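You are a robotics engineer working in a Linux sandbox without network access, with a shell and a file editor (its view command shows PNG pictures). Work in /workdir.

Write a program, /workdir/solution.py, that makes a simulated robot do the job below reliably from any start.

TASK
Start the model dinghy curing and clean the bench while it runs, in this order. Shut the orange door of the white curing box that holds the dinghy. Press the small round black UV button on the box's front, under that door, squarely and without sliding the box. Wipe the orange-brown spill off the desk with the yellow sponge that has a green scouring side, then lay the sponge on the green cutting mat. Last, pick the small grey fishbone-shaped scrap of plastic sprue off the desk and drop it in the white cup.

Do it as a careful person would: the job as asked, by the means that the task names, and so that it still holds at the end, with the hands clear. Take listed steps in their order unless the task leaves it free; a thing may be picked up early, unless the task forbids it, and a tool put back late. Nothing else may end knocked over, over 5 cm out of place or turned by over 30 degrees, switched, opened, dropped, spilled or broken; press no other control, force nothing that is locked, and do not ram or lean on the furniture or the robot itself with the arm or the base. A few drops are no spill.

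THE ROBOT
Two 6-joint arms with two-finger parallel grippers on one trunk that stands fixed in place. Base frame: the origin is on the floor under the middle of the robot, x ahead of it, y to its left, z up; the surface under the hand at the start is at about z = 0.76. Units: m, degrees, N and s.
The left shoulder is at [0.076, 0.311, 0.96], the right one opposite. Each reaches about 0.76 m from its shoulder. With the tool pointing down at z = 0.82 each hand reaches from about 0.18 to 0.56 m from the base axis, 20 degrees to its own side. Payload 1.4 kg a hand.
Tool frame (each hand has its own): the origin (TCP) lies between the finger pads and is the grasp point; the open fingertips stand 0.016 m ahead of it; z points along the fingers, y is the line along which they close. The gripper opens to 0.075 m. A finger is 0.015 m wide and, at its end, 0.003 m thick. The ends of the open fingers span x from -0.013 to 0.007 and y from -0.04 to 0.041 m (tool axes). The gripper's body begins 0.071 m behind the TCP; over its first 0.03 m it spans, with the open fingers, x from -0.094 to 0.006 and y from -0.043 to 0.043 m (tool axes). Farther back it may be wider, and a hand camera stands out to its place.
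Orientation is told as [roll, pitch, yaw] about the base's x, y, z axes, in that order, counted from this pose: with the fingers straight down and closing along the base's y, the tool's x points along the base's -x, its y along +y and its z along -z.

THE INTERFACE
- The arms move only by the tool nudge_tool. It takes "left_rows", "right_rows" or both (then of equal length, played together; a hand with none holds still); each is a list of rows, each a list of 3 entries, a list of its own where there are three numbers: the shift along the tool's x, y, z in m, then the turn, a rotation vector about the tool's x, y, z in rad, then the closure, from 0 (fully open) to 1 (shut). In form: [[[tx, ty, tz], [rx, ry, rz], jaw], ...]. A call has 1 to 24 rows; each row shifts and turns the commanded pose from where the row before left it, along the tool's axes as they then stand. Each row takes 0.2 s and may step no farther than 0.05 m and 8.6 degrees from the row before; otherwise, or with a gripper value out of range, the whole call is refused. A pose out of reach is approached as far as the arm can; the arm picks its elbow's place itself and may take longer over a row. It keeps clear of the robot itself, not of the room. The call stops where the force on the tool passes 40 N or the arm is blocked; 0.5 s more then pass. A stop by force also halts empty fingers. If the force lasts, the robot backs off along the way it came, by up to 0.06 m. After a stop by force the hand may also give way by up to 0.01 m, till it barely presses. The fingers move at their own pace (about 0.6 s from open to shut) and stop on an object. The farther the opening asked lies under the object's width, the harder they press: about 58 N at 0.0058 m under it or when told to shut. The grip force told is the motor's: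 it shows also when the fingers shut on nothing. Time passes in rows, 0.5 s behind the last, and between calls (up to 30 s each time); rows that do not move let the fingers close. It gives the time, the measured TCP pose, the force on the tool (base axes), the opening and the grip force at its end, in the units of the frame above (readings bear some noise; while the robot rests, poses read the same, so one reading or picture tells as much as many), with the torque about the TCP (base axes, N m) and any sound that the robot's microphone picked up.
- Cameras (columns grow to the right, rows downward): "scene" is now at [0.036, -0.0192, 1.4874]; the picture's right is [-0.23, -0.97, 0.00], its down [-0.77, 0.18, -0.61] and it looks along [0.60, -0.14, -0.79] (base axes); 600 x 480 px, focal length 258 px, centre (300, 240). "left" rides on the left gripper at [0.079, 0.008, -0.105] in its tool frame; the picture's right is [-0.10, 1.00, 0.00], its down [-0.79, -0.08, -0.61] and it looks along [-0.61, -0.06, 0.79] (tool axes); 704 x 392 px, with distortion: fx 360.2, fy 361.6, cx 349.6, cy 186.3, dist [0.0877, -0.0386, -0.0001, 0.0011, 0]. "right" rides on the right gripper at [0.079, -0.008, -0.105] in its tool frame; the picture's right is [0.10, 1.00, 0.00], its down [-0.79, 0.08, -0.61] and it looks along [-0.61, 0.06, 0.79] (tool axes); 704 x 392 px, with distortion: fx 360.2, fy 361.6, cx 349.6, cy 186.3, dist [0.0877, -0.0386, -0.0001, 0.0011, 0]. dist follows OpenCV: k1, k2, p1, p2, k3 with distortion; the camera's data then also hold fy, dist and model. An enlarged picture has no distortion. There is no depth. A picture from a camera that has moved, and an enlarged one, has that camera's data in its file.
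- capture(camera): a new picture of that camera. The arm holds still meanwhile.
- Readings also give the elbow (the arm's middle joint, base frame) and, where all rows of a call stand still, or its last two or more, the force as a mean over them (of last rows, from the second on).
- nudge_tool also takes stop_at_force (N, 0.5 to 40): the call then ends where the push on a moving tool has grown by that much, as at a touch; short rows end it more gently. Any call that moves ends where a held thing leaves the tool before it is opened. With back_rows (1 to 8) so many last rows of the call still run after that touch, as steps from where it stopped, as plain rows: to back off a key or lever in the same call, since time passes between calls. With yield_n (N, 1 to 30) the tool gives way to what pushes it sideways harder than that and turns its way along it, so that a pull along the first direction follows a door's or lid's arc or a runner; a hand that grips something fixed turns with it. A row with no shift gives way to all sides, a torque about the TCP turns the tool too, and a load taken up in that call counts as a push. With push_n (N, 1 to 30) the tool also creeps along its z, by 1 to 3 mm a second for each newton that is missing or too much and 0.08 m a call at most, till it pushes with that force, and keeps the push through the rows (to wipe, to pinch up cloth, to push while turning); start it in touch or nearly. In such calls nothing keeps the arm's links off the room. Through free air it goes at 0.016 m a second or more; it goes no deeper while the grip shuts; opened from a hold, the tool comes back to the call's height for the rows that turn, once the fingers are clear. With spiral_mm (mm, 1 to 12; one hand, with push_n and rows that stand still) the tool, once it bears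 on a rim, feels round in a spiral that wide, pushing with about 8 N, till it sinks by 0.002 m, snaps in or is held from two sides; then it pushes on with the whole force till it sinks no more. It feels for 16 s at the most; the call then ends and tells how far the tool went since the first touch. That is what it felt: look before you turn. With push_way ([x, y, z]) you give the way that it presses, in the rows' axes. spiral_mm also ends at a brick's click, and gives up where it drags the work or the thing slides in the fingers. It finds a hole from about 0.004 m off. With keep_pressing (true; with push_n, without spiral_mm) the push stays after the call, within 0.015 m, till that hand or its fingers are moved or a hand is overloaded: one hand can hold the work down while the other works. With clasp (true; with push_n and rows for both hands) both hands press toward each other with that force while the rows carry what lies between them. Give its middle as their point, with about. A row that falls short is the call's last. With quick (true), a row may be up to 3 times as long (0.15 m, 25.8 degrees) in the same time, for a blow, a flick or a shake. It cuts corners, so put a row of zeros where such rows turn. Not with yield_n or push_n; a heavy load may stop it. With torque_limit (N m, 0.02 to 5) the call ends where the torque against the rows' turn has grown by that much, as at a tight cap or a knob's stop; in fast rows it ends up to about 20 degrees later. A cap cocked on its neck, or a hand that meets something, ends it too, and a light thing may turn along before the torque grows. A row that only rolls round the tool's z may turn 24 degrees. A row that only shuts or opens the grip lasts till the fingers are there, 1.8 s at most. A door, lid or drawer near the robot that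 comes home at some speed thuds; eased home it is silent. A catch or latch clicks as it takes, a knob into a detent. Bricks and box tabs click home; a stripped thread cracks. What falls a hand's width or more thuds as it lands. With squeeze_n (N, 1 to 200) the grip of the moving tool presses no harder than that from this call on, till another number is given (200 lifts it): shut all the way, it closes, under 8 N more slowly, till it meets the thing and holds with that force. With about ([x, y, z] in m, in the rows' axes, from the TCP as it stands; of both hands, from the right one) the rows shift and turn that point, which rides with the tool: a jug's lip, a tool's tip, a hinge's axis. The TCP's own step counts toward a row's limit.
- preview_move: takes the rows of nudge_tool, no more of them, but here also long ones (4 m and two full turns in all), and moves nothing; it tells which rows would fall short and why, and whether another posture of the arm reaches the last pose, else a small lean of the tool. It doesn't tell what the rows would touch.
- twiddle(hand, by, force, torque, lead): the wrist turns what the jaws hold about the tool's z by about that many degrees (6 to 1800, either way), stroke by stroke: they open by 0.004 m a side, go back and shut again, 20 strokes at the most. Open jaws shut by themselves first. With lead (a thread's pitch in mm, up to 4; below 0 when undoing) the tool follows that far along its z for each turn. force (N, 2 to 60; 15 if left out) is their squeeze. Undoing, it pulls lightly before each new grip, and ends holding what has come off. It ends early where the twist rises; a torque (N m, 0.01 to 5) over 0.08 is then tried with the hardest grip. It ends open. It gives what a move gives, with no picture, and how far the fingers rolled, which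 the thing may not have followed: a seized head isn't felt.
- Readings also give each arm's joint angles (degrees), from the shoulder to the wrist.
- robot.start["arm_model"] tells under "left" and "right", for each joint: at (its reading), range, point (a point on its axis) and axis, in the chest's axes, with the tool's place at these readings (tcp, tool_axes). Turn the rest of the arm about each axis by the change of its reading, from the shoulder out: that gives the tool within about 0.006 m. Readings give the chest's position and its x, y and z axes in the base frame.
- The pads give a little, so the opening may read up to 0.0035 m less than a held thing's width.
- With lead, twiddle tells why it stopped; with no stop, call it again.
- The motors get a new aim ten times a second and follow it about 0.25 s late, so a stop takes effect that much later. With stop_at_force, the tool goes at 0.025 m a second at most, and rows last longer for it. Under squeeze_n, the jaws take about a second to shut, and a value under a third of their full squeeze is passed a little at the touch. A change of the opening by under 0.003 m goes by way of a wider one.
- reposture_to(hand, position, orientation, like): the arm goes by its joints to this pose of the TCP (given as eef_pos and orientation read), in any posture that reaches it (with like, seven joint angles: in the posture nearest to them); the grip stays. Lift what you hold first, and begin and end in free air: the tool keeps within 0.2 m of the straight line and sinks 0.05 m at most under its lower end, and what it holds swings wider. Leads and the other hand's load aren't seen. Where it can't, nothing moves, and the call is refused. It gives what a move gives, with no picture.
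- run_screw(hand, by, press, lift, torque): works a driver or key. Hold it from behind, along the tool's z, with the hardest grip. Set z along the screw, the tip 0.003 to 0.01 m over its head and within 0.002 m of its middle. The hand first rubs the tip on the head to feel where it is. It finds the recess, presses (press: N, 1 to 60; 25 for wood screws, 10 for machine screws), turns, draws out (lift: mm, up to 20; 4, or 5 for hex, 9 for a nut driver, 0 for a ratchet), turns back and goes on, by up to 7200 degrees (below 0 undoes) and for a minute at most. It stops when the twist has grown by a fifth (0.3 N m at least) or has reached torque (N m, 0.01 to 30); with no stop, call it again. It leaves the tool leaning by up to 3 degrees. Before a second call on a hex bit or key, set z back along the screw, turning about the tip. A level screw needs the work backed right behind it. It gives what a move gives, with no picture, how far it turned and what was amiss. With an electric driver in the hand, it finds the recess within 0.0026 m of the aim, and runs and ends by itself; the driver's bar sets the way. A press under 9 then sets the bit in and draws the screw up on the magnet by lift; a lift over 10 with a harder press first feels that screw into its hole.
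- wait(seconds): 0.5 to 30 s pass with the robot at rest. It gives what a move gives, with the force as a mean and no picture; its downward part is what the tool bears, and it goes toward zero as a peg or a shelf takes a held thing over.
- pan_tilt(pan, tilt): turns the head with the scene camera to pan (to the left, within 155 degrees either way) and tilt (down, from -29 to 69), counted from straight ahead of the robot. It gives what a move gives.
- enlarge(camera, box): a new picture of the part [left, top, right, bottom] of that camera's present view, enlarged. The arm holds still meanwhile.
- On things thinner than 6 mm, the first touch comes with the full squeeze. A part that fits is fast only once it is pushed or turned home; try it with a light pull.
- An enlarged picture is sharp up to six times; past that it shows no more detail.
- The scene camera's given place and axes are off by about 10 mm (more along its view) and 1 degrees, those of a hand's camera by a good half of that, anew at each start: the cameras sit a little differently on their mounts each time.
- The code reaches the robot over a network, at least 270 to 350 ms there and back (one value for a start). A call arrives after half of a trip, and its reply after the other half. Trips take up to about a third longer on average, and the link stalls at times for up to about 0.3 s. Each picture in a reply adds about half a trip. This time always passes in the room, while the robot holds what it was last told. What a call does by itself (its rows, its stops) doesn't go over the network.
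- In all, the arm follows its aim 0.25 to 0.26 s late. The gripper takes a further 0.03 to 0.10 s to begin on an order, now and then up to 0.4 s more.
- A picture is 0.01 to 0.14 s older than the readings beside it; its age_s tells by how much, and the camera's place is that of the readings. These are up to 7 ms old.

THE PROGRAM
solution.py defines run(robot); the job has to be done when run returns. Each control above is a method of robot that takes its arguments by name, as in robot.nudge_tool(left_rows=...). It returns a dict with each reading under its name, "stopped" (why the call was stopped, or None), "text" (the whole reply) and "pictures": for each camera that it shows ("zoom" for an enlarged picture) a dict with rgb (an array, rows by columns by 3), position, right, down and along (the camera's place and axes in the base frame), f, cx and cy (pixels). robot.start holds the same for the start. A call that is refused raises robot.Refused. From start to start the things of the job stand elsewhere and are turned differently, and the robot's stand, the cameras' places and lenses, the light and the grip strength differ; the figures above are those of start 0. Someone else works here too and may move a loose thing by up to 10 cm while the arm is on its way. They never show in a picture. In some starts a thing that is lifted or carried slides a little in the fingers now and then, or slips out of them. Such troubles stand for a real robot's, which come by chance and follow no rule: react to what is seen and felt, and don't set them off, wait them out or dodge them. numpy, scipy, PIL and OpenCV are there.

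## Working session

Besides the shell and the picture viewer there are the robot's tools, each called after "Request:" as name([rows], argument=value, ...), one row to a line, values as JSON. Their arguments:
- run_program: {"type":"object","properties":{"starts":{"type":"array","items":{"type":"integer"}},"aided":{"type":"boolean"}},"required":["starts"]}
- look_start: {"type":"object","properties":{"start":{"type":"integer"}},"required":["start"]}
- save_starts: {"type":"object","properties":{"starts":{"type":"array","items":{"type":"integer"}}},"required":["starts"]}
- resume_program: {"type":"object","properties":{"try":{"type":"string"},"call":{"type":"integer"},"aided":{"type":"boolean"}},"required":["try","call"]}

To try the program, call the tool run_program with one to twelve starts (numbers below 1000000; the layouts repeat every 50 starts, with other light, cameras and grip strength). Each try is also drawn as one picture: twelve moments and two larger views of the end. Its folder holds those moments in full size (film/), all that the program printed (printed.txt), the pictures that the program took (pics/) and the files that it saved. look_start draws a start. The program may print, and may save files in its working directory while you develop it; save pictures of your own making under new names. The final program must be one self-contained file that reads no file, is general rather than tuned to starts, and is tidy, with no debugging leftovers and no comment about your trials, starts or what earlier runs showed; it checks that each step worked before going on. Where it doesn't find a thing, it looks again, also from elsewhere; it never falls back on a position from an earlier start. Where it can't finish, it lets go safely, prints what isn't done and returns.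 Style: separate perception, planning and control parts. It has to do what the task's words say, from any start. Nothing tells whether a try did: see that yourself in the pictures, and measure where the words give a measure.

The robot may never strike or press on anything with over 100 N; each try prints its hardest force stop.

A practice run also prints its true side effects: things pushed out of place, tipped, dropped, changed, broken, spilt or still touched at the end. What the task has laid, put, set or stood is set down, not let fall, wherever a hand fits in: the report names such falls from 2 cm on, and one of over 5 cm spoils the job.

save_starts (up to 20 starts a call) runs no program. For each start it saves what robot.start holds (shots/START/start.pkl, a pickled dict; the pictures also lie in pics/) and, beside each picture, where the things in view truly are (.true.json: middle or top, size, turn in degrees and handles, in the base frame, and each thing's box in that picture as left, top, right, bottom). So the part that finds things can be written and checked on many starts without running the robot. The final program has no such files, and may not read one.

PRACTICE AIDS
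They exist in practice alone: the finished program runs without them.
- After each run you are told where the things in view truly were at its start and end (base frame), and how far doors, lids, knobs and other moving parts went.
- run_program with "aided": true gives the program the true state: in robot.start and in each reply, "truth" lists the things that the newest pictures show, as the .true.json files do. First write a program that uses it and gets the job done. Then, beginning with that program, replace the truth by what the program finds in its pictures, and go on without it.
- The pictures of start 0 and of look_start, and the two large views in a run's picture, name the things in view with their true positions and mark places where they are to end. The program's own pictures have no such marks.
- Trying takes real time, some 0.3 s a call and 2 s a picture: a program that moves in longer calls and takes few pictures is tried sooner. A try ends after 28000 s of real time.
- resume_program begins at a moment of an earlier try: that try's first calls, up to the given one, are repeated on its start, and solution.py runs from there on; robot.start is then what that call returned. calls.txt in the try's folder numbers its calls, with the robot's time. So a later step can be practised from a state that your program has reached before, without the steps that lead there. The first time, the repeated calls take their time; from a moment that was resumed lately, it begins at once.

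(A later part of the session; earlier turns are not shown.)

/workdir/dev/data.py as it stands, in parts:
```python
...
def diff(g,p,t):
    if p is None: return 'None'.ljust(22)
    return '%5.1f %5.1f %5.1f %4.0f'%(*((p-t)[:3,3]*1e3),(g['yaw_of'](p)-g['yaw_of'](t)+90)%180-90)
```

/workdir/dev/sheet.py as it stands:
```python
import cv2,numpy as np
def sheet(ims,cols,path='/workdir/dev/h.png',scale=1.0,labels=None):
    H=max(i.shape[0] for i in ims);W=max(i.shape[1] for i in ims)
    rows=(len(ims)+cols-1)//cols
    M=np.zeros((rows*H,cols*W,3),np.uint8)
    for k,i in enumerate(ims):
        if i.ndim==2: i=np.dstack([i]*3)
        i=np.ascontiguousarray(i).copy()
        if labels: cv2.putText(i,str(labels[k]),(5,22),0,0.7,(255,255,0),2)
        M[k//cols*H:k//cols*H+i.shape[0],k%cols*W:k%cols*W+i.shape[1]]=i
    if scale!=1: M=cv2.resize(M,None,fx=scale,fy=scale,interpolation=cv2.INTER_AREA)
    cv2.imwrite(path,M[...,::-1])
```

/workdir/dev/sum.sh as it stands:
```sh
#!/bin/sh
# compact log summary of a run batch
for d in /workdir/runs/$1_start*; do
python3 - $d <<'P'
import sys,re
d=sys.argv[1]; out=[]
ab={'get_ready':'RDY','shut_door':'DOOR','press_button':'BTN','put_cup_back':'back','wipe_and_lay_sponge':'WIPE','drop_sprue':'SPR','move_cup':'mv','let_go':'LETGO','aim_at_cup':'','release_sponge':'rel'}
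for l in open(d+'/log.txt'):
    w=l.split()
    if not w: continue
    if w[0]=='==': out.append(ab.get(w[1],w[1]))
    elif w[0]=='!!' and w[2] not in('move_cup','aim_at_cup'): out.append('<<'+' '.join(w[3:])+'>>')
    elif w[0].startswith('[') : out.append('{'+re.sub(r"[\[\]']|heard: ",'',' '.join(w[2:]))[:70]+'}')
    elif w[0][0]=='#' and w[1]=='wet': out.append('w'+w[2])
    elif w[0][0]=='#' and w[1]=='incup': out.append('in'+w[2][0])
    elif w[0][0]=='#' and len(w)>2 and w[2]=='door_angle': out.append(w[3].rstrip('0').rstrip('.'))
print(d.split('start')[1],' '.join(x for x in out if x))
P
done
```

```bash
cd /workdir && dev/sum.sh 043 | cut -c1-260; for s in 319 317; do echo "=== $s"; awk '/== press_button/{c++} c>=1' runs/043_start$s/log.txt | awk '/== wipe/{exit} {print}' | grep -n -B12 -A12 click | cut -c1-190; grep display runs/043_start$s/log.txt; done
```

```text
302 RDY 49.75 w599 DOOR 49.75 mv <<the cup is not where it was>> LETGO DOOR 49.75 mv DOOR 49.75 8.75 3.75 0.75 0.75 DOOR 0.25 BTN {click} BTN back mv back WIPE w0 rel WIPE w0 SPR SPR inT back LETGO
304 RDY 49.75 w549 DOOR 49.75 12 2 0.5 0.5 DOOR 0.25 BTN {click} BTN back WIPE w0 rel WIPE w0 SPR {stopped in row 11 (left hand): the held thing left the tool; the comma} <<the left arm was stopped: stopped in row 11 (left hand): the held thing left the tool; 
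306 RDY 50 w548 DOOR 50 mv DOOR 50 7 3.75 0.5 0.5 DOOR 0.75 BTN {click} BTN back mv back WIPE w0 rel WIPE w0 SPR SPR inT back LETGO
309 RDY 49.75 w555 DOOR 49.75 mv DOOR 49.75 15.5 2 0.25 DOOR 0.25 BTN {click} BTN back mv back WIPE w0 rel WIPE w0 SPR <<the sprue was missed>> LETGO SPR SPR inT back LETGO
310 RDY 50 w587 DOOR 50 mv DOOR 50 10 2.75 0.75 0.75 DOOR 0.75 BTN {click} BTN back mv back WIPE w1 rel WIPE w0 SPR SPR inT back LETGO
313 RDY 50 w591 DOOR 50 mv DOOR 50 7.75 3.75 1.25 0.5 0.5 DOOR 0.5 BTN {click} BTN back mv back WIPE w0 rel WIPE w0 SPR SPR inT back LETGO
314 RDY 50 w547 DOOR 50 11 2.75 0.25 DOOR 0.25 BTN {click} BTN back WIPE w0 rel WIPE w0 SPR SPR inT back LETGO
315 RDY 49.75 w544 DOOR 49.75 mv DOOR 49.75 13.5 2 0.75 0.5 DOOR 0.75 BTN {click} BTN back mv back WIPE w0 rel WIPE w0 SPR <<the sprue is not where it was>> LETGO SPR SPR inT back LETGO
316 RDY 50.25 w553 DOOR 50.25 7.5 4 0.75 0.75 DOOR 0.5 BTN {click} BTN back WIPE w0 rel WIPE w0 SPR SPR inT back LETGO
317 RDY 50 w589 DOOR 50 11 3 0.75 0.75 DOOR 0.5 BTN {click} BTN back WIPE w0 rel WIPE w0 SPR SPR inT back LETGO
319 RDY 50 w542 DOOR 50 mv DOOR 50 11.25 2.5 1 0.75 DOOR 0.25 BTN {click} BTN back mv back WIPE w0 rel WIPE w0 SPR SPR inT back LETGO
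320 RDY 50.25 w550 DOOR 50.25 mv DOOR 50.25 11.25 3.5 0.25 DOOR 0.25 BTN {click} BTN back mv back WIPE w0 rel WIPE w0 SPR <<the sprue is not where it was>> LETGO SPR SPR inT back LETGO
=== 319
11-   67 _tr l t128.8 pos [589.7  90.4 804. ] err [ 0.2 -0.3  0.1] lat 0.2 F [-2.1, 0.6, 3.2] gap 0.0002 20.5
12- #27 t129 button [651.8 178.2 760.5] 1 0.95
13-   69 fol l t131.1 pos [605.5 109.5 790.5] err [-2.   0.9 -1.9] lat -2.5 F [-4.8, 2.1, 3.8] gap 0.0002 19.9
14-   70 _tr l t132.2 pos [607.5 108.6 792.1] err [-0.  -0.  -0.4] lat -0.3 F [-4.8, 1.8, 2.7] gap 0.0002 19.8
15- #28 t132 button [653.  177.4 759.7] 1 0.93
16-   72 fol l t134.6 pos [626.6 108.1 794.2] err [0.8 0.1 2.6] lat 2.7 F [-3.1, 2.1, 1.5] gap 0.0002 20.5
17-   73 _tr l t135.8 pos [626.8 107.7 793.2] err [ 1.  -0.2  1.6] lat 1.8 F [-2.6, 1.3, 1.3] gap 0.0002 20.1
18-   74 fol l t136.9 pos [629.6 108.  792.5] err [-0.1 -0.1  0.9] lat 0.8 F [-4.6, 2.2, 3.7] gap 0.0002 20.0
19-   75 fol l t138.0 pos [631.  107.9 792.7] err [ 0.  -0.2  1.1] lat 1.1 F [-3.9, 2.1, 2.5] gap 0.0002 20.8
20-   76 fol l t139.1 pos [632.1 107.4 792.7] err [ 0.  -0.7  1.1] lat 1.1 F [-4.8, 1.6, 3.2] gap 0.0002 20.0
21-   77 fol l t140.2 pos [632.9 107.7 792.4] err [-0.4 -0.4  0.8] lat 0.7 F [-5.3, 3.8, 1.9] gap 0.0002 20.5
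22-   78 fol l t141.3 pos [634.7 107.3 792. ] err [ 0.1 -0.8  0.4] lat 0.4 F [-3.5, 1.4, 2.2] gap 0.0002 20.2
23:  [79 t142.4]  ['heard: click']
24-   79 fol l t142.4 pos [636.  107.1 791.7] err [ 0.2 -1.   0.1] lat 0.1 F [-4.5, 2.1, 3.9] gap 0.0002 20.0
25-   80 fol l t143.5 pos [636.1 107.1 791.8] err [-0.3 -1.   0.2] lat 0.1 F [-3.7, 1.6, 3.6] gap 0.0002 20.4
26-   81 fol l t144.6 pos [636.5 107.2 791.7] err [-0.5 -0.9  0.1] lat -0.1 F [-5.2, 1.5, 3.3] gap 0.0002 20.1
27-   82 fol l t146.9 pos [575.1 107.3 817.6] err [ 0.4  0.  -9. ] lat -8.5 F [3.3, -2.5, -4.8] gap 0.0002 20.3
28-== press_button t147 call 82
29-   83 fol l t152.6 pos [ 207.9  508.1 1006.9] err [-2.5 -3.8 -1.9] lat -0.1 F [-2.0, -5.2, -3.5] gap 0.0002 20.4
30- #29 display -0.05
31-== put_cup_back t153 call 84
32- #30 t153 cup [393.6 193.  760. ] 0 0.75
33- #31 t153 sponge [418.8 -21.6 760. ] 11 0.89
34- #32 t153 sprue [508.7 228.2 760. ] 28 0.08
35-== move_cup t153 call 85
 #22 display 1.00
 #29 display -0.05
=== 317
11- #20 t88 button [603.  236.1 763.9] 1 0.80
12-   47 fol l t90.4 pos [556.1 166.4 792.3] err [-3.2  0.2 -3.6] lat -4.4 F [-3.0, 0.8, 2.4] gap 0.0001 43.9
13-   48 _tr l t91.6 pos [558.7 165.9 794.3] err [-0.7 -0.3 -1.6] lat -1.7 F [-4.1, 2.1, 4.3] gap 0.0001 43.9
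14- #21 t92 button [605.3 234.6 762.7] 1 0.76
15-   50 fol l t93.9 pos [580.  164.8 797.5] err [ 1.5 -0.3  2.9] lat 3.2 F [-2.1, 0.6, 1.8] gap 0.0001 43.9
16-   51 _tr l t95.0 pos [580.1 165.  795.8] err [ 1.5 -0.1  1.2] lat 1.6 F [-1.3, 1.2, 0.3] gap 0.0001 43.9
17-   52 fol l t96.1 pos [583.3 165.5 795.8] err [0.7 0.3 1.2] lat 1.4 F [-3.5, 0.7, 2.8] gap 0.0001 43.7
18-   53 fol l t97.2 pos [584.2 165.9 795.3] err [0.4 0.7 0.7] lat 0.8 F [-2.1, 1.0, -1.1] gap 0.0001 43.4
19-   54 fol l t98.3 pos [584.7 166.3 795.4] err [-0.3  1.1  0.8] lat 0.7 F [-2.0, 0.7, 2.2] gap 0.0001 43.5
20-   55 fol l t99.3 pos [585.7 165.6 794.8] err [-0.5  0.4  0.2] lat 0.0 F [-3.0, 2.0, 3.1] gap 0.0001 43.6
21-   56 fol l t100.4 pos [586.6 166.1 795. ] err [-0.8  0.8  0.4] lat 0.1 F [-2.4, 0.3, 2.4] gap 0.0001 43.2
22-   57 fol l t101.5 pos [587.6 166.2 794.6] err [-1.   0.9 -0. ] lat -0.3 F [-3.0, 1.1, 1.6] gap 0.0001 43.4
23:  [58 t102.6]  ['heard: click']
24-   58 fol l t102.6 pos [588.1 166.2 794.8] err [-1.7  0.9  0.2] lat -0.3 F [-4.1, 1.6, 3.9] gap 0.0001 43.6
25-   59 fol l t103.7 pos [588.5 166.2 794.8] err [-1.9  0.9  0.2] lat -0.4 F [-3.7, 0.7, 3.0] gap 0.0001 43.5
26-   60 fol l t104.7 pos [588.8 166.  794.8] err [-2.2  0.7  0.2] lat -0.5 F [-4.6, 1.7, 2.6] gap 0.0001 43.5
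27-   61 fol l t107.1 pos [528.6 164.5 822.9] err [ 1.   0.5 -6.7] lat -6.1 F [4.9, -0.7, -5.2] gap 0.0001 44.2
28-== press_button t107 call 61
29-   63 fol l t114.4 pos [ 206.2  516.9 1013.9] err [-2.8 -4.  -0.2] lat 0.3 F [-2.9, -4.1, -3.4] gap 0.0001 44.4
30- #22 display 0.18
31-== put_cup_back t114 call 64
 #15 display 1.00
 #22 display 0.18
```

```bash
cd /workdir && cat dev/show.py; ls runs/043_start319 runs/043_start319/film | head -40
```

```text
import sys,pickle,cv2,glob; sys.path.insert(0,'/workdir/dev')
from sheet import sheet
def load(run):
    L=pickle.load(open(glob.glob(f'/workdir/runs/{run}*/log.pkl')[0],'rb'))
    for e in L:
        if e['pic']['rgb'].ndim<3: e['pic']['rgb']=cv2.imdecode(e['pic']['rgb'],1)
    return L
if __name__=='__main__':
    tags=sys.argv[2].split(','); cols=int(sys.argv[3]) if len(sys.argv)>3 else 3; sc=float(sys.argv[4]) if len(sys.argv)>4 else 1
    S=[(r,i,e) for r in sys.argv[1].split(',') for i,e in enumerate(load(r)) if e['tag'] in tags or str(i) in tags or (e.get('kw',{}).get('near') and e['tag'][5:]+'*' in tags) or (e['tag']=='trace_cup' and 'cup*' in tags)]
    sheet([e['pic']['rgb'] for r,i,e in S],cols,scale=sc,labels=[f"{r[-3:]} {i} {e['tag']}" for r,i,e in S])
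runs/043_start319:
calls.txt
film
film.png
log.pkl
log.txt
pics
printed.txt
solution.py

runs/043_start319/film:
00_0s.png
01_14s.png
02_39s.png
03_64s.png
04_87s.png
05_109s.png
06_131s.png
07_157s.png
08_186s.png
09_237s.png
10_283s.png
11_330s.png
```

```bash
cd /workdir && python3 dev/show.py 043_start319,043_start317 display 2 1.0
```

```text
(no output)
```

View /workdir/dev/h.png

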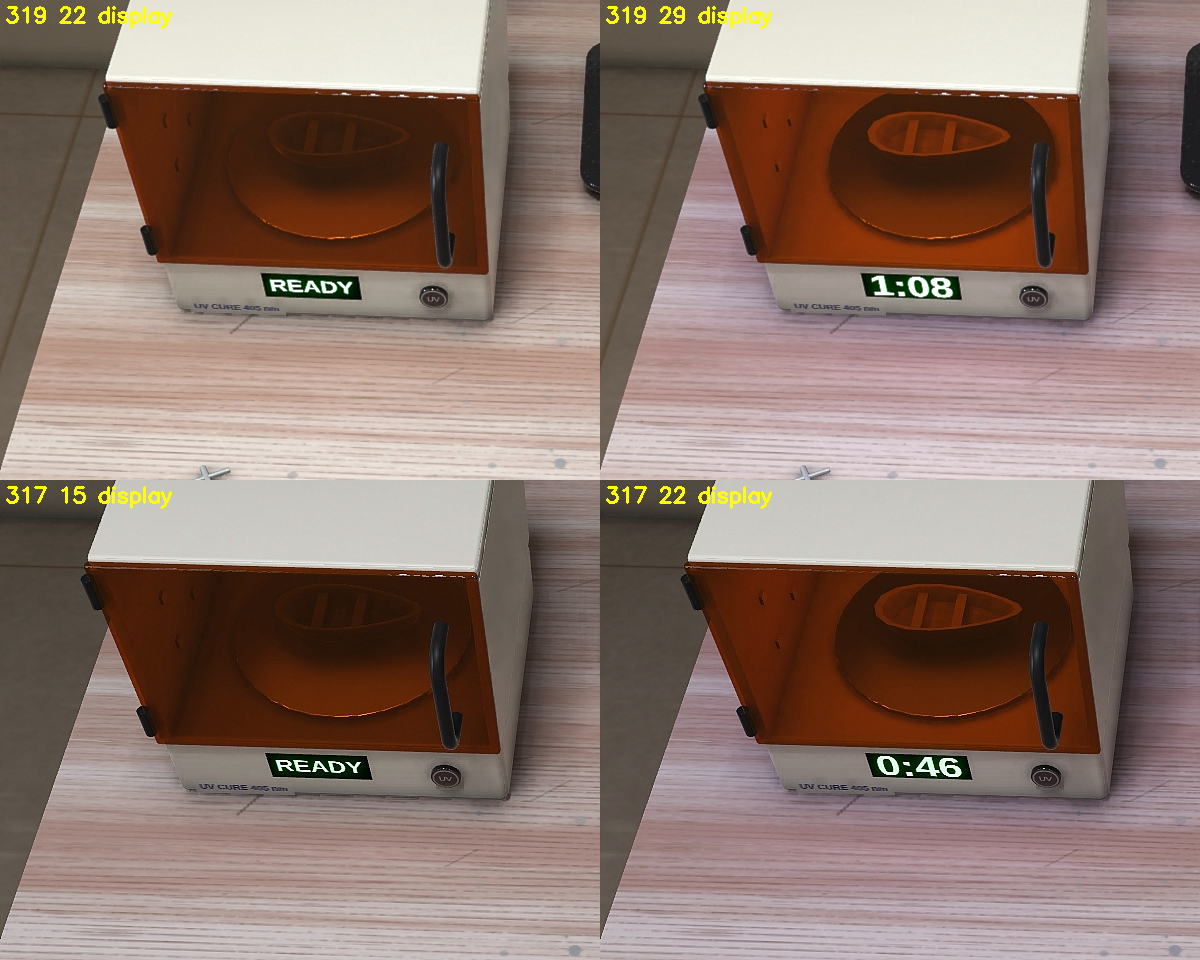

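```bash
cd /workdir && cat > dev/r30.py <<'P'
import glob,re,numpy as np
for f in sorted(glob.glob('runs/04[23]_start*/log.txt')+glob.glob('runs/03[678]_start*/log.txt')):
    L=open(f).read().split('\n')
    for i,l in enumerate(L):
        if 'heard: click' in l and any('== press_button' in x for x in L[max(0,i-30):i]):
            rows=[]
            for x in L[i-3:i+6]:
                m=re.search(r'fol l .*pos \[\s*([-\d.]+).*err \[\s*([-\d.]+).*F \[([-\d.]+)',x)
                if m: rows.append(list(map(float,m.groups())))
            rows=np.array(rows); k=np.argmax(np.diff(rows[:,0])<-20) if (np.diff(rows[:,0])<-20).any() else len(rows)-1
            c=3
            print(f[5:17],'x-click',(rows[c:k+1,0]-rows[c,0]).round(1),'err',rows[k,1],'F',rows[:k+1,2])
P
python3 dev/r30.py; grep -h -o "curing box start button slides[^;]*" runs/04[23]_start*/printed.txt | sort | uniq -c
```

```text
036_start163 x-click [0.  0.5 0.7] err -2.4 F [-4.5 -2.7 -3.8 -4.1 -5.  -5.1]
036_start164 x-click [0.  0.  0.3 0.4] err -2.3 F [ -2.9  -5.6  -3.9  -5.3  -5.4  -7.3 -10.9]
036_start166 x-click [0.  0.  0.5 0.6] err -2.6 F [-3.4 -3.8 -4.8 -5.  -4.5 -6.7 -6.9]
036_start167 x-click [0.  0.5 0.5 0.8] err -1.8 F [-3.5 -3.6 -3.6 -4.8 -5.  -3.4 -5.7]
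036_start169 x-click [0.  0.1 0.2 0.3] err -1.6 F [-3.2 -3.5 -5.1 -5.7 -4.7 -6.7 -7.9]
036_start170 x-click [0. 1.] err 0.1 F [-1.9 -2.6 -4.6 -3.8 -5. ]
036_start173 x-click [0.  0.6] err -1.3 F [-3.1 -4.5 -3.8 -3.4 -7.2]
036_start177 x-click [0.  0.5] err -1.1 F [-2.8 -6.5 -3.8 -3.9 -5.2]
036_start181 x-click [0.  0.9] err -0.7 F [-3.1 -4.7 -3.7 -4.  -4.4]
036_start186 x-click [0.  0.1 0.3] err -2.2 F [-4.2 -6.7 -4.9 -6.6 -6.1 -9.2]
036_start230 x-click [0.  0.4 0.5 0.9] err -0.6 F [-1.  -3.2 -2.5 -4.2 -3.9 -3.2 -5.3]
036_start286 x-click [0.  0.1 0.2 0.8] err -2.4 F [-6.4 -7.6 -2.6 -5.7 -5.2 -5.6 -7.4]
037_start186 x-click [0.  0.  0.1 0.1] err -2.7 F [-4.8 -3.7 -7.5 -6.4 -5.8 -5.6 -6.8]
037_start202 x-click [0.  0.3 1.1] err -1.2 F [-2.7 -4.9 -4.2 -8.4 -6.4 -6.1]
037_start206 x-click [0.  0.1 0.3 0.3] err -3.8 F [-4.  -4.1 -4.1 -4.8 -4.7 -5.8 -6.7]
037_start209 x-click [0.  0.3 1.4] err -1.2 F [-2.6 -3.3 -4.  -7.3 -3.6 -5.7]
037_start210 x-click [0.  0.4 0.5 1. ] err -2.8 F [-4.3 -4.1 -4.4 -5.3 -5.7 -7.2 -9.7]
037_start213 x-click [0.  0.5 0.6] err -1.6 F [-4.1 -3.1 -5.5 -4.2 -4.5 -5.2]
037_start215 x-click [0.  0.5 1.3] err 0.4 F [-2.9 -3.3 -3.5 -4.4 -4.1 -6.2]
037_start219 x-click [0.  0.1 0.2 0.2] err -4.6 F [-4.5 -4.1 -5.  -6.7 -6.5 -7.8 -8. ]
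037_start227 x-click [0.  0.5] err 0.4 F [-3.9 -7.  -3.7 -6.  -6.4]
037_start231 x-click [0.  0.3 0.4 0.6] err -2.2 F [-4.  -5.6 -5.6 -7.1 -5.2 -5.7 -8.5]
037_start233 x-click [0.  0.1 0.8] err -0.5 F [-6.9 -3.9 -4.6 -4.9 -4.6 -5.1]
037_start236 x-click [ 0.  -0.1  0.1] err -2.0 F [-2.9 -5.9 -6.8 -3.9 -5.8 -9. ]
038_start167 x-click [0.  0.2 0.3 0.3] err -2.2 F [-5.4 -4.3 -2.9 -1.5 -4.2 -4.1 -4.5]
038_start215 x-click [ 0.  -0.1  0.8] err -1.5 F [-3.2 -3.5 -3.4 -4.8 -5.2 -4.4]
038_start216 x-click [0.  0.1 0.1] err -1.4 F [-3.2 -3.5 -6.1 -5.  -5.7 -8.6]
038_start231 x-click [0.  0.4 0.8] err -1.3 F [-2.7 -3.1 -5.5 -5.  -4.7 -6.2]
038_start252 x-click [0.  0.1 0.1 0.6] err -0.1 F [-5.6 -3.2 -6.5 -4.7 -4.1 -3.4 -5.5]
038_start264 x-click [0.  0.5 0.4 0.4] err -2.2 F [-3.  -3.7 -4.3 -4.8 -5.3 -6.2 -6.5]
038_start269 x-click [0.  0.1 0.1 0.3] err -3.1 F [-3.5 -4.2 -4.7 -5.4 -6.2 -6.5 -7.8]
038_start270 x-click [0.  0.  0.1 0.3] err -2.2 F [-4.1 -6.4 -4.8 -5.9 -5.1 -7.7 -8.5]
038_start274 x-click [0.  0.1 0.2 0.3] err -1.1 F [-4.6 -4.3 -4.9 -8.5 -5.  -5.3 -8.1]
038_start281 x-click [0.  0.2 0.8] err -1.6 F [-3.9 -2.8 -4.8 -5.5 -4.9 -4.3]
038_start283 x-click [0.  0.2 0.4 1.2] err -0.3 F [-6.3 -3.5 -3.3 -5.4 -5.  -5.2 -6.9]
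038_start286 x-click [0.  0.1] err -2.8 F [ -4.7  -4.9  -4.2  -4.1 -11.8]
042_start270 x-click [0.  0.4 0.4 0.6] err -2.1 F [-2.7 -2.5 -5.5 -7.2 -6.5 -7.  -9.5]
042_start300 x-click [0.  0.4 1.1] err -1.4 F [-3.7 -4.5 -5.3 -6.7 -6.1 -6.8]
042_start301 x-click [0.  0.1 0.1 0.2] err -3.2 F [-5.6 -4.6 -5.6 -2.6 -5.8 -5.5 -7.5]
042_start303 x-click [0.  0.9] err -1.3 F [-6.3 -3.4 -3.7 -7.5 -5.2]
042_start305 x-click [0.  0.5] err -0.4 F [-3.9 -4.4 -5.5 -7.4 -6.4]
042_start307 x-click [0. 1.] err -1.0 F [-2.4 -3.  -3.  -4.4 -4.4]
042_start308 x-click [0.  1.1] err -0.6 F [-4.2 -4.7 -4.5 -5.1 -6.5]
042_start311 x-click [0.  0.3 0.4 0.4] err -3.1 F [-4.3 -4.7 -5.2 -5.6 -7.2 -6.2 -7.6]
042_start312 x-click [0.  0.6] err -2.4 F [-2.8 -3.9 -2.4 -3.7 -4.4]
042_start318 x-click [0.  0.1 0.9] err -0.5 F [-1.1 -3.1 -3.7 -3.8 -4.4 -4.7]
042_start322 x-click [0.  0.5] err -2.2 F [-3.6 -3.1 -4.8 -5.  -4.8]
042_start325 x-click [0.  0.  0.8] err -1.4 F [-4.6 -4.  -3.9 -2.6 -6.  -7.1]
043_start302 x-click [0. 0. 1.] err -1.1 F [-3.2 -2.8 -3.6 -3.2 -3.9 -5.1]
043_start304 x-click [0.  0.5] err -0.9 F [-2.9 -5.8 -4.  -4.  -7.2]
043_start306 x-click [0.  0.3 1.1] err -1.2 F [-2.9 -3.5 -3.4 -6.8 -4.7 -6. ]
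043_start309 x-click [0.  0.  0.4 0.5] err -2.2 F [-2.8 -3.5 -4.2 -4.4 -4.2 -6.4 -6. ]
043_start310 x-click [0.  0.  0.5 0.6] err -1.9 F [-4.  -4.7 -4.2 -4.1 -5.4 -7.6 -7.6]
043_start313 x-click [0. 0. 1.] err -2.0 F [-3.5 -3.5 -3.  -3.8 -3.6 -5.1]
043_start314 x-click [0.  0.1 0.5] err -1.5 F [-5.9 -4.1 -6.2 -4.8 -4.7 -5.9]
043_start315 x-click [0.  0.3 0.4] err -3.3 F [-2.7 -3.1 -4.9 -4.1 -6.2 -8.6]
043_start316 x-click [0.  0.1 1. ] err -0.3 F [-4.5 -2.4 -3.7 -4.4 -7.1 -5.9]
043_start317 x-click [0.  0.4 0.7] err -2.2 F [-3.  -2.4 -3.  -4.1 -3.7 -4.6]
043_start319 x-click [0.  0.1 0.5] err -0.5 F [-4.8 -5.3 -3.5 -4.5 -3.7 -5.2]
043_start320 x-click [0.  0.1 1. ] err 0.1 F [-3.9 -2.6 -3.9 -4.9 -4.4 -5.8]
```

```bash
cd /workdir && for s in 304 309; do echo "=== $s"; awk '/== drop_sprue/{c++} c>=1' runs/043_start$s/log.txt | cut -c1-170 | head -62; done
```

```text
=== 304
== drop_sprue t177 call 96
 #37 t177 cup [ 596.2 -113.3  760. ] 0 0.83
 #38 t177 sponge [ 411.1 -147.3  760. ] -58 0.87
 #39 t177 sprue [489.9 255.7 760. ] -46 0.09
   98 ope l t181.6 pos [ 191.7  529.2 1013.3] err [ 0.6 -0.8  0.2] lat -1.0 F [2.1, 1.6, 1.1] gap 0.0442 0.1
   99 fol l t186.6 pos [483.8 259.6 847.7] err [-2.1 -0.3  4.6] lat -1.7 F [-6.0, 0.9, -0.5] gap 0.0442 0.1
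 #40 t187 cup [ 596.6 -113.4  760. ] 0 0.90
 #41 t187 sprue* [488.1 254.9 755.4] -46 0.10
   102 fol l t189.3 pos [493.2 250.3 813. ] err [-1.3  2.1  2.8] lat 0.5 F [-8.3, 1.2, 0.6] gap 0.0442 0.0
 #42 t189 sprue* [487.5 253.7 757. ] -46 0.11
   104 fol l t191.5 pos [499.9 240.4 786.7] err [-0.7  0.2  5.8] lat -0.3 F [-6.4, 2.0, 1.4] gap 0.0442 0.0
   105 _tr l t192.5 pos [501.1 240.1 781.9] err [ 0.5 -0.2  1. ] lat 0.2 F [-8.8, 2.4, 1.3] gap 0.0442 0.1
   106 fol l t194.1 pos [503.1 239.6 773.6] err [ 2.6 -0.6  6.8] lat 1.4 F [-1.2, -0.2, 3.8] gap 0.0442 0.0
   107 fol l t195.1 pos [503.2 240.  773.9] err [ 2.7 -0.2  2.3] lat 1.8 F [-0.2, 0.1, 1.5] gap 0.0442 0.0
   108 shu l t197.8 pos [502.2 239.8 773.9] err [ 1.7 -0.4  2.3] lat 0.9 F [-2.6, -0.2, 2.3] gap 0.0248 18.4
   109 fol l t200.0 pos [498.4 239.9 814.7] err [-2.1 -0.3 -8.1] lat -1.7 F [1.3, 0.3, -2.8] gap 0.0248 18.2
== aim_at_cup t200 call 109
  [110 t202.9] stopped in row 11 (left hand): the held thing left the tool; the commanded pose is now the measured one ['stopped in row 11 (left hand): the held thing lef
   110 STOP l t202.9 pos [529.8  22.2 882.7] err [0. 0. 0.] lat 0.0 F [-3.0, 1.6, -0.1] gap 0.0 26.1
   110 fol l t202.9 pos [529.8  22.2 882.7] err [0. 0. 0.] lat 0.0 F [-3.0, 1.6, -0.1] gap 0.0 26.1
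!! Trouble aim_at_cup the left arm was stopped: stopped in row 11 (left hand): the held thing left the tool; the commanded pose is now the measured one
!! Trouble drop_sprue the left arm was stopped: stopped in row 11 (left hand): the held thing left the tool; the commanded pose is now the measured one
== let_go t203 call 110
   111 ren l t203.9 pos [529.6  21.8 883.5] err [-0.2 -0.4  0.8] lat -0.3 F [-1.4, 1.0, 0.0] gap 0.0 26.3
   115 ope l t208.4 pos [530.1  22.7 883.5] err [0.3 0.5 0.8] lat 0.7 F [1.5, -2.1, 0.5] gap 0.0 26.5
   116 fol l t210.9 pos [504.8  38.9 945.2] err [ 1.9  1.1 -9.5] lat 1.0 F [-3.3, 3.3, -3.3] gap 0.0 26.5
   117 fol l t215.9 pos [ 194.   532.3 1014.2] err [2.9 2.3 1. ] lat -1.2 F [2.6, 2.8, 2.4] gap 0.0 26.2
== drop_sprue t216 call 117
 #45 t216 cup [ 596.2 -113.3  760. ] 0 0.84
 #46 t216 sponge [ 411.1 -147.3  760. ] -58 0.86
 #47 t216 sprue [520.4 138.7 760. ] -40 0.08
 #48 t216 cup [ 596.2 -113.4  760. ] 0 0.84
 #49 t216 sponge [ 411.1 -147.3  760. ] -58 0.86
 #50 t216 sprue [520.6 138.7 760. ] -40 0.08
   120 ope l t220.1 pos [ 193.   530.9 1013.9] err [1.9 0.8 0.8] lat -1.2 F [1.6, 1.0, -0.5] gap 0.0444 0.2
   121 fol l t224.4 pos [495.7 158.9 834.8] err [-3.6  2.6  2.3] lat -0.3 F [-7.0, 1.5, -0.5] gap 0.0444 0.0
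 #51 t224 cup [ 596.6 -113.4  760. ] 0 0.90
 #52 t224 sprue* [518.8 137.2 756.6] -40 0.10
   124 fol l t227.2 pos [513.7 142.4 809.2] err [-0.9  1.6  3. ] lat 0.6 F [-9.0, 2.5, -0.1] gap 0.0444 0.0
 #53 t227 sprue* [518.4 136.9 757.3] -40 0.10
   126 fol l t229.6 pos [527.6 129.5 784.5] err [-1.9  1.9  4.6] lat 0.3 F [-5.3, 1.7, 1.4] gap 0.0444 0.0
   127 _tr l t230.6 pos [530.3 127.6 781.2] err [ 0.7 -0.1  1.3] lat 0.4 F [1.3, -0.5, 0.1] gap 0.0444 0.0
   128 fol l t232.3 pos [534.5 127.  774.7] err [ 5.  -0.7  8.8] lat 2.7 F [-5.6, 2.4, 4.4] gap 0.0444 0.1
   129 fol l t233.3 pos [534.5 126.9 775.2] err [ 5.  -0.8  2.5] lat 2.6 F [3.1, -1.1, 2.5] gap 0.0444 0.1
   130 shu l t235.9 pos [533.2 125.3 774.6] err [ 3.7 -2.3  1.9] lat 0.6 F [0.4, 0.8, 0.2] gap 0.0249 17.5
   131 fol l t238.1 pos [526.9 129.5 811.6] err [ -2.6   1.8 -10.3] lat -0.2 F [0.0, -0.1, -3.0] gap 0.0249 17.9
== aim_at_cup t238 call 131
   132 fol l t240.6 pos [ 496.2 -107.6  856.8] err [-1.4  1.5  7.4] lat 0.4 F [-3.4, 4.5, 1.7] gap 0.0249 17.9
 #54 t241 _cup* [ 598.  -113.3  761.2] 0 0.70
   134 fol l t244.9 pos [ 607.3 -120.6  897.8] err [-2.6  1.5  3. ] lat -0.3 F [-7.7, 6.6, 0.7] gap 0.0249 17.9
   135 _tr l t245.9 pos [ 609.6 -122.8  897.8] err [-0.3 -0.6  2.9] lat -0.7 F [-7.7, 5.7, 1.5] gap 0.0249 17.7
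   136 _tr l t246.9 pos [ 611.1 -123.5  896. ] err [ 1.1 -1.3  1.2] lat -0.4 F [-7.9, 5.9, 0.4] gap 0.0249 17.8
   137 fol l t248.5 pos [ 610.7 -123.6  877.7] err [ 0.7 -1.4 10.9] lat -0.7 F [-4.7, 2.7, 2.2] gap 0.0249 18.1
   138 _tr l t249.5 pos [ 609.  -122.5  867.5] err [-0.9 -0.3  0.7] lat -0.8 F [0.3, 0.3, 1.3] gap 0.0249 18.2
   139 fol l t251.6 pos [ 597.4 -113.3  834.5] err [-2.5  1.4 -7.4] lat -0.4 F [2.2, -1.9, 0.4] gap 0.0249 18.1
   142 ope l t253.9 pos [ 597.4 -113.4  834.6] err [-2.5  1.3 -7.3] lat -0.5 F [1.9, -2.1, 0.6] gap 0.044 0.0
   143 fol l t255.8 pos [ 596.2 -112.4  861.8] err [ -3.7   2.4 -15. ] lat -0.3 F [2.2, -1.8, -2.9] gap 0.044 0.1
   144 ope l t257.0 pos [ 596.3 -112.4  861.8] err [ -3.6   2.4 -15. ] lat -0.2 F [-0.7, -1.1, -2.3] gap 0.044 0.1
   145 fol l t259.4 pos [550.3 -79.  894.9] err [-1.2  0.1 -8.9] lat -0.6 F [6.1, -4.7, -1.1] gap 0.044 0.2
== drop_sprue t259 call 145
   147 fol l t267.0 pos [ 192.4  532.  1009.7] err [ 1.4  2.  -3.4] lat -0.0 F [2.9, 1.9, 0.6] gap 0.044 0.1
 #57 t267 cup [ 593.7 -110.5  760. ] 0 0.87
=== 309
== drop_sprue t259 call 143
 #53 t259 cup [456.   48.9 760. ] 0 0.78
 #54 t259 sponge [ 455.1 -210.6  760. ] 22 0.49
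 #55 t259 sprue [426.2 257.1 760. ] -63 0.09
   145 ope l t265.4 pos [ 213.   519.6 1008. ] err [0.7 1.2 0.9] lat 0.0 F [0.6, 1.9, 0.7] gap 0.0438 0.0
   146 fol l t271.1 pos [427.2 253.6 850.2] err [-1.7  1.8  4.2] lat -0.7 F [-2.3, 0.8, 1.4] gap 0.0438 0.1
 #56 t271 cup [456.4  48.7 760. ] 0 0.81
 #57 t271 sprue* [430.5 254.2 755.3] -65 0.10
   149 fol l t274.0 pos [435.8 240.9 814.4] err [-1.9  2.2  3.1] lat -0.8 F [-7.4, 3.1, 1.2] gap 0.0438 0.0
 #58 t274 sprue* [429.9 255.3 757. ] -64 0.10
   151 fol l t276.3 pos [442.6 236.4 786.5] err [3.6 0.  5.5] lat 3.3 F [-1.1, 2.0, 2.0] gap 0.0438 0.0
   152 _tr l t277.4 pos [438.9 237.3 781.3] err [-0.1  0.9  0.3] lat 0.3 F [-5.4, 2.6, 1.4] gap 0.0438 0.1
   153 fol l t279.1 pos [440.2 236.6 771.8] err [1.2 0.3 4.8] lat 1.2 F [2.7, 0.1, 3.8] gap 0.0438 0.0
   154 fol l t280.1 pos [440.2 237.  772. ] err [1.2 0.7 2.2] lat 1.4 F [0.1, -0.4, 2.5] gap 0.0438 0.0
   155 shu l t283.8 pos [437.8 236.8 771.6] err [-1.2  0.4  1.8] lat -0.9 F [2.3, -0.5, 1.7] gap 0.0 0.4
!! Trouble drop_sprue the sprue was missed
== let_go t284 call 155
   157 ope l t287.5 pos [437.8 236.9 771.6] err [-1.2  0.5  1.8] lat -0.9 F [1.4, -0.7, 1.3] gap 0.0 0.0
   158 fol l t289.9 pos [435.7 238.2 844.9] err [-2.5  1.3 -6.7] lat -1.6 F [-1.0, 0.3, -2.8] gap 0.0 0.1
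   160 fol l t296.7 pos [ 214.3  520.5 1008.3] err [2.  2.2 1.1] lat -0.6 F [2.4, 1.9, 3.3] gap 0.0 0.0
== drop_sprue t297 call 160
 #59 t297 cup [455.9  48.9 760. ] 0 0.77
 #60 t297 sponge [ 455.1 -210.6  760. ] 21 0.49
 #61 t297 sprue [395.7 314.8 760. ] -61 0.10
   162 ope l t299.3 pos [ 213.9  519.8 1008.5] err [1.7 1.5 1.3] lat -0.6 F [1.3, 1.8, 1.6] gap 0.044 0.0
   163 fol l t304.4 pos [399.  310.5 849.3] err [0.4 1.  3.3] lat 0.8 F [-3.4, 1.2, 2.0] gap 0.044 0.1
 #62 t304 cup [456.2  48.3 760. ] 0 0.81
 #63 t304 sprue* [400.5 312.2 756.7] -63 0.11
   166 fol l t307.4 pos [409.3 298.9 816.9] err [0.9 1.8 4.2] lat 1.7 F [1.1, 0.1, 1.8] gap 0.044 0.1
 #64 t307 sprue* [401.1 311.7 754.4] -63 0.11
   168 fol l t309.9 pos [413.4 294.7 782.7] err [2.7 1.6 4.4] lat 3.1 F [3.1, 0.7, 0.9] gap 0.044 0.1
   169 _tr l t311.0 pos [411.5 292.8 778.9] err [ 0.7 -0.3  0.5] lat 0.5 F [0.8, 1.1, 1.0] gap 0.044 0.1
   170 fol l t312.7 pos [411.6 292.6 771.2] err [ 0.8 -0.4  6.9] lat 0.5 F [-0.3, 0.4, 4.7] gap 0.044 0.1
   171 fol l t313.7 pos [411.6 293.  771.7] err [ 0.8 -0.1  2.5] lat 0.7 F [0.0, 0.7, 2.9] gap 0.044 0.0
   172 shu l t316.4 pos [410.1 293.2 771.4] err [-0.7  0.1  2.2] lat -0.6 F [-2.6, 0.3, 1.6] gap 0.0251 19.1
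   173 fol l t318.6 pos [410.8 293.8 817.5] err [-0.   0.7 -2.9] lat 0.3 F [3.6, -0.2, -1.3] gap 0.0251 18.8
== aim_at_cup t319 call 173
   174 fol l t322.4 pos [359.2  51.2 846.1] err [ 2.1  1.7 -3.3] lat 2.5 F [0.4, -0.5, 0.1] gap 0.0251 19.4
 #65 t322 _cup* [465.1  45.8 753.9] 0 0.67
   176 fol l t326.7 pos [467.3  45.3 897. ] err [-1.7  2.   0. ] lat 0.7 F [-2.7, 0.5, 2.5] gap 0.0251 18.8
   177 fol l t328.4 pos [470.7  43.5 874.5] err [1.7 0.3 5.6] lat 1.2 F [-1.2, -0.1, 2.8] gap 0.0251 18.8
   178 _tr l t329.4 pos [469.6  43.  870.2] err [ 0.7 -0.2  1.3] lat 0.2 F [0.5, 0.3, 4.1] gap 0.0251 18.7
   179 fol l t331.5 pos [463.2  47.5 840.3] err [ 0.6  0.1 -0.3] lat 0.4 F [-0.1, -0.6, 2.3] gap 0.0251 18.9
   182 ope l t334.0 pos [463.1  47.5 840.2] err [ 0.5  0.  -0.4] lat 0.3 F [-0.3, 0.0, 2.4] gap 0.0445 0.0
   183 fol l t335.8 pos [461.1  49.8 868.8] err [-1.5  2.4 -6.9] lat 1.1 F [-1.1, -1.6, -3.0] gap 0.0445 0.1
   184 ope l t337.1 pos [461.2  49.9 868.8] err [-1.4  2.4 -6.9] lat 1.1 F [0.2, 0.9, -2.1] gap 0.0445 0.0
   185 fol l t339.1 pos [448.8  59.4 916.7] err [ 2.6 -0.5 -0.7] lat 1.0 F [3.1, -2.7, -2.3] gap 0.0445 0.0
== drop_sprue t339 call 185
   186 fol l t343.4 pos [ 212.2  519.9 1004.8] err [-0.1  1.6 -2.3] lat 0.9 F [2.5, 1.8, 0.3] gap 0.0445 0.1
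 #68 t343 cup [456.7  48.3 760. ] 0 0.78
 #69 t343 sponge [ 454.9 -210.6  760. ] 22 0.49
 #70 t343 sprue None 0.03
 #71 t343 sprue None 0.03
 #72 t343 sprue None 0.03
 #73 incup True
== put_cup_back t343 call 190
== let_go t343 call 190
```

```bash
cd /workdir && for f in runs/03[678]_start*/log.txt runs/04[23]_start*/log.txt; do awk '/== release_sponge/{c=1} c&&/ sponge /{print $NF; exit}' $f; done | sort -n | tr '\n' ' '; echo; python3 dev/show.py 043_start309 54,73 2 1.0
```

```text
0.47 0.47 0.48 0.48 0.49 0.49 0.50 0.51 0.51 0.52 0.53 0.54 0.55 0.55 0.56 0.74 0.76 0.77 0.79 0.79 0.79 0.81 0.81 0.81 0.82 0.82 0.82 0.83 0.83 0.83 0.83 0.84 0.84 0.84 0.85 0.85 0.85 0.85 0.85 0.86 0.86 0.86 0.86 0.86 0.87 0.87 0.87 0.87 0.87 0.87 0.88 0.88 0.88 0.88 0.89 0.89 0.89 0.90 0.93 
```

View /workdir/dev/h.png

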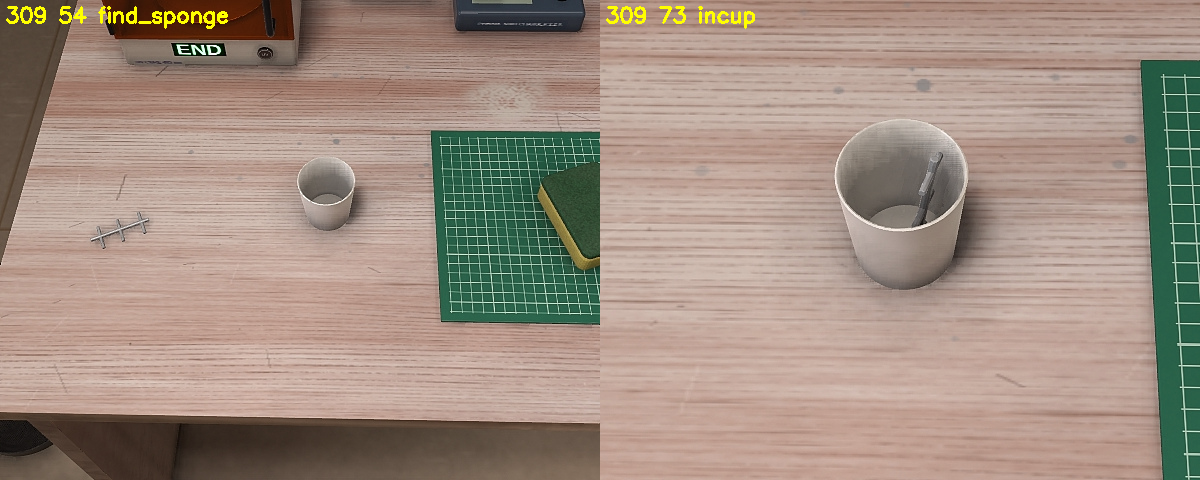

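```bash
cd /workdir && cat > dev/r31.py <<'P'
import glob,re,numpy as np
n=0
for f in sorted(glob.glob('runs/0[234]*_start*/log.txt')):
    L=open(f).read().split('\n'); step=''
    if not any('== drop_sprue' in l for l in L): continue
    n+=1
    for i,l in enumerate(L):
        if l.startswith('== '): step=l.split()[1]
        if ('held thing left' in l and l.startswith('  [')) or ('!! Trouble' in l and 'lost what' in l and l.split()[2]==step):
            nxt=[x for x in L[i:] if re.search(r' sprue \[',x)][:1] if step in('aim_at_cup','drop_sprue') else ''
            print(f[5:17],step,L[i+1][:60],nxt)
print(n)
P
python3 dev/r31.py; cat dev/slip.py | head -60
```

```text
030_start202 aim_at_cup !! Trouble drop_sprue the left hand has lost what it held [' #77 t413 sprue [365.8 195.  760. ] -35 0.10']
030_start204 aim_at_cup !! Trouble drop_sprue the left hand has lost what it held [' #59 t286 sprue [499.7 -67.9 760. ] -41 0.08']
030_start210 aim_at_cup !! Trouble drop_sprue the left hand has lost what it held [' #69 t337 sprue [372.6 201.7 760. ] -29 0.10']
030_start212 aim_at_cup !! Trouble drop_sprue the left hand has lost what it held [' #52 t249 sprue [454.1  22.7 760. ] -28 0.09']
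030_start214 aim_at_cup !! Trouble drop_sprue the left hand has lost what it held [' #59 t286 sprue [513.5  25.1 760. ] -63 0.09']
030_start219 aim_at_cup !! Trouble drop_sprue the left hand has lost what it held [' #73 t395 sprue [346.3 240.3 760. ] 34 0.10']
030_start227 aim_at_cup !! Trouble drop_sprue the left hand has lost what it held [' #68 t348 sprue [345.4 191.3 760. ] -23 0.10']
030_start230 wipe_and_lay_sponge == let_go t146 call 76 
030_start230 aim_at_cup !! Trouble drop_sprue the left hand has lost what it held [' #59 t293 sprue [448.9   4.9 760. ] -18 0.09']
031_start227 aim_at_cup !! Trouble drop_sprue the left hand has lost what it held [' #66 t347 sprue [349.6 188.9 760. ] -24 0.10']
031_start263 aim_at_cup !! Trouble drop_sprue the left hand has lost what it held [' #76 t383 sprue [429.7 189.2 760. ] 31 0.08']
031_start267 aim_at_cup !! Trouble drop_sprue the left hand has lost what it held [' #52 t250 sprue [362.  140.5 760. ] -26 0.09']
031_start286 aim_at_cup !! Trouble drop_sprue the left hand has lost what it held [' #70 t346 sprue [419.4  91.6 760. ] -64 0.10']
036_start167 drop_sprue    104 STOP l t194.5 pos [247.6 289.9 783.1] err [0. 0. 0.]  [' #44 t202 sprue [220.5 290.5 760. ] -24 0.10']
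043_start304 aim_at_cup    110 STOP l t202.9 pos [529.8  22.2 882.7] err [0. 0. 0.]  [' #47 t216 sprue [520.4 138.7 760. ] -40 0.08']
140

# ---- dev only: imitate slips by opening the jaws part-way through a carry
_ST=dict(name=None,calls=0,done=set()); _RNG=[None]
_grip0=Hand.grip
def _grip(h,name,*a):
    _grip0(h,name,*a); _ST.update(name=name,calls=0)
Hand.grip=_grip
_send1=Hand._send
def _send2(h,rows,**o):
    if _RNG[0] is None:
        _RNG[0]=np.random.default_rng(int(abs(h.robot.start['left_eef_pos'][0])*1e5)+int(abs(h.robot.start['right_force'][0])*70))
        _ST['at']=dict(cup=1,sponge=int(_RNG[0].choice([1,4,5])),sprue=2); _ST['part']=_RNG[0].uniform(0.4,0.8); say('slip plan',_ST)
    n=_ST['name']
    if (h.taken_at is not None and not h.is_shut) and n not in _ST['done'] and len(rows)>2 and rows[0][2]==1.0:
        _ST['calls']+=1
        if _ST['calls']>=_ST['at'][n] and (n!='sponge' or (h.pose[2,3]>h.taken_at[2,3]+0.008 or _ST['calls']==1)):
            _ST['done'].add(n); k=max(1,int(len(rows)*_ST['part'])); _send1(h,rows[:k]); say('!! FORCED SLIP',n,(h.pose[:3,3]*1e3).round())
            jaw=0.0 if n!='sprue' else 0.4
            _send1(h,[[[0,0,0],[0,0,0],jaw]]*2)
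            if n!='sprue':
                up=(h.pose[:3,:3].T@UP*0.025).tolist(); _send1(h,[[up,[0,0,0],jaw]]*3); _send1(h,[[[0,0,0],[0,0,0],1.0]]*4)
                h.aim=h.command=h.joints; h.command_is_known=False; raise Trouble('forced: lost')
            return _send1(h,rows[k:]+[[[0,0,0],[0,0,0],1.0]]*4)
    _send1(h,rows,**o)
Hand._send=_send2
```

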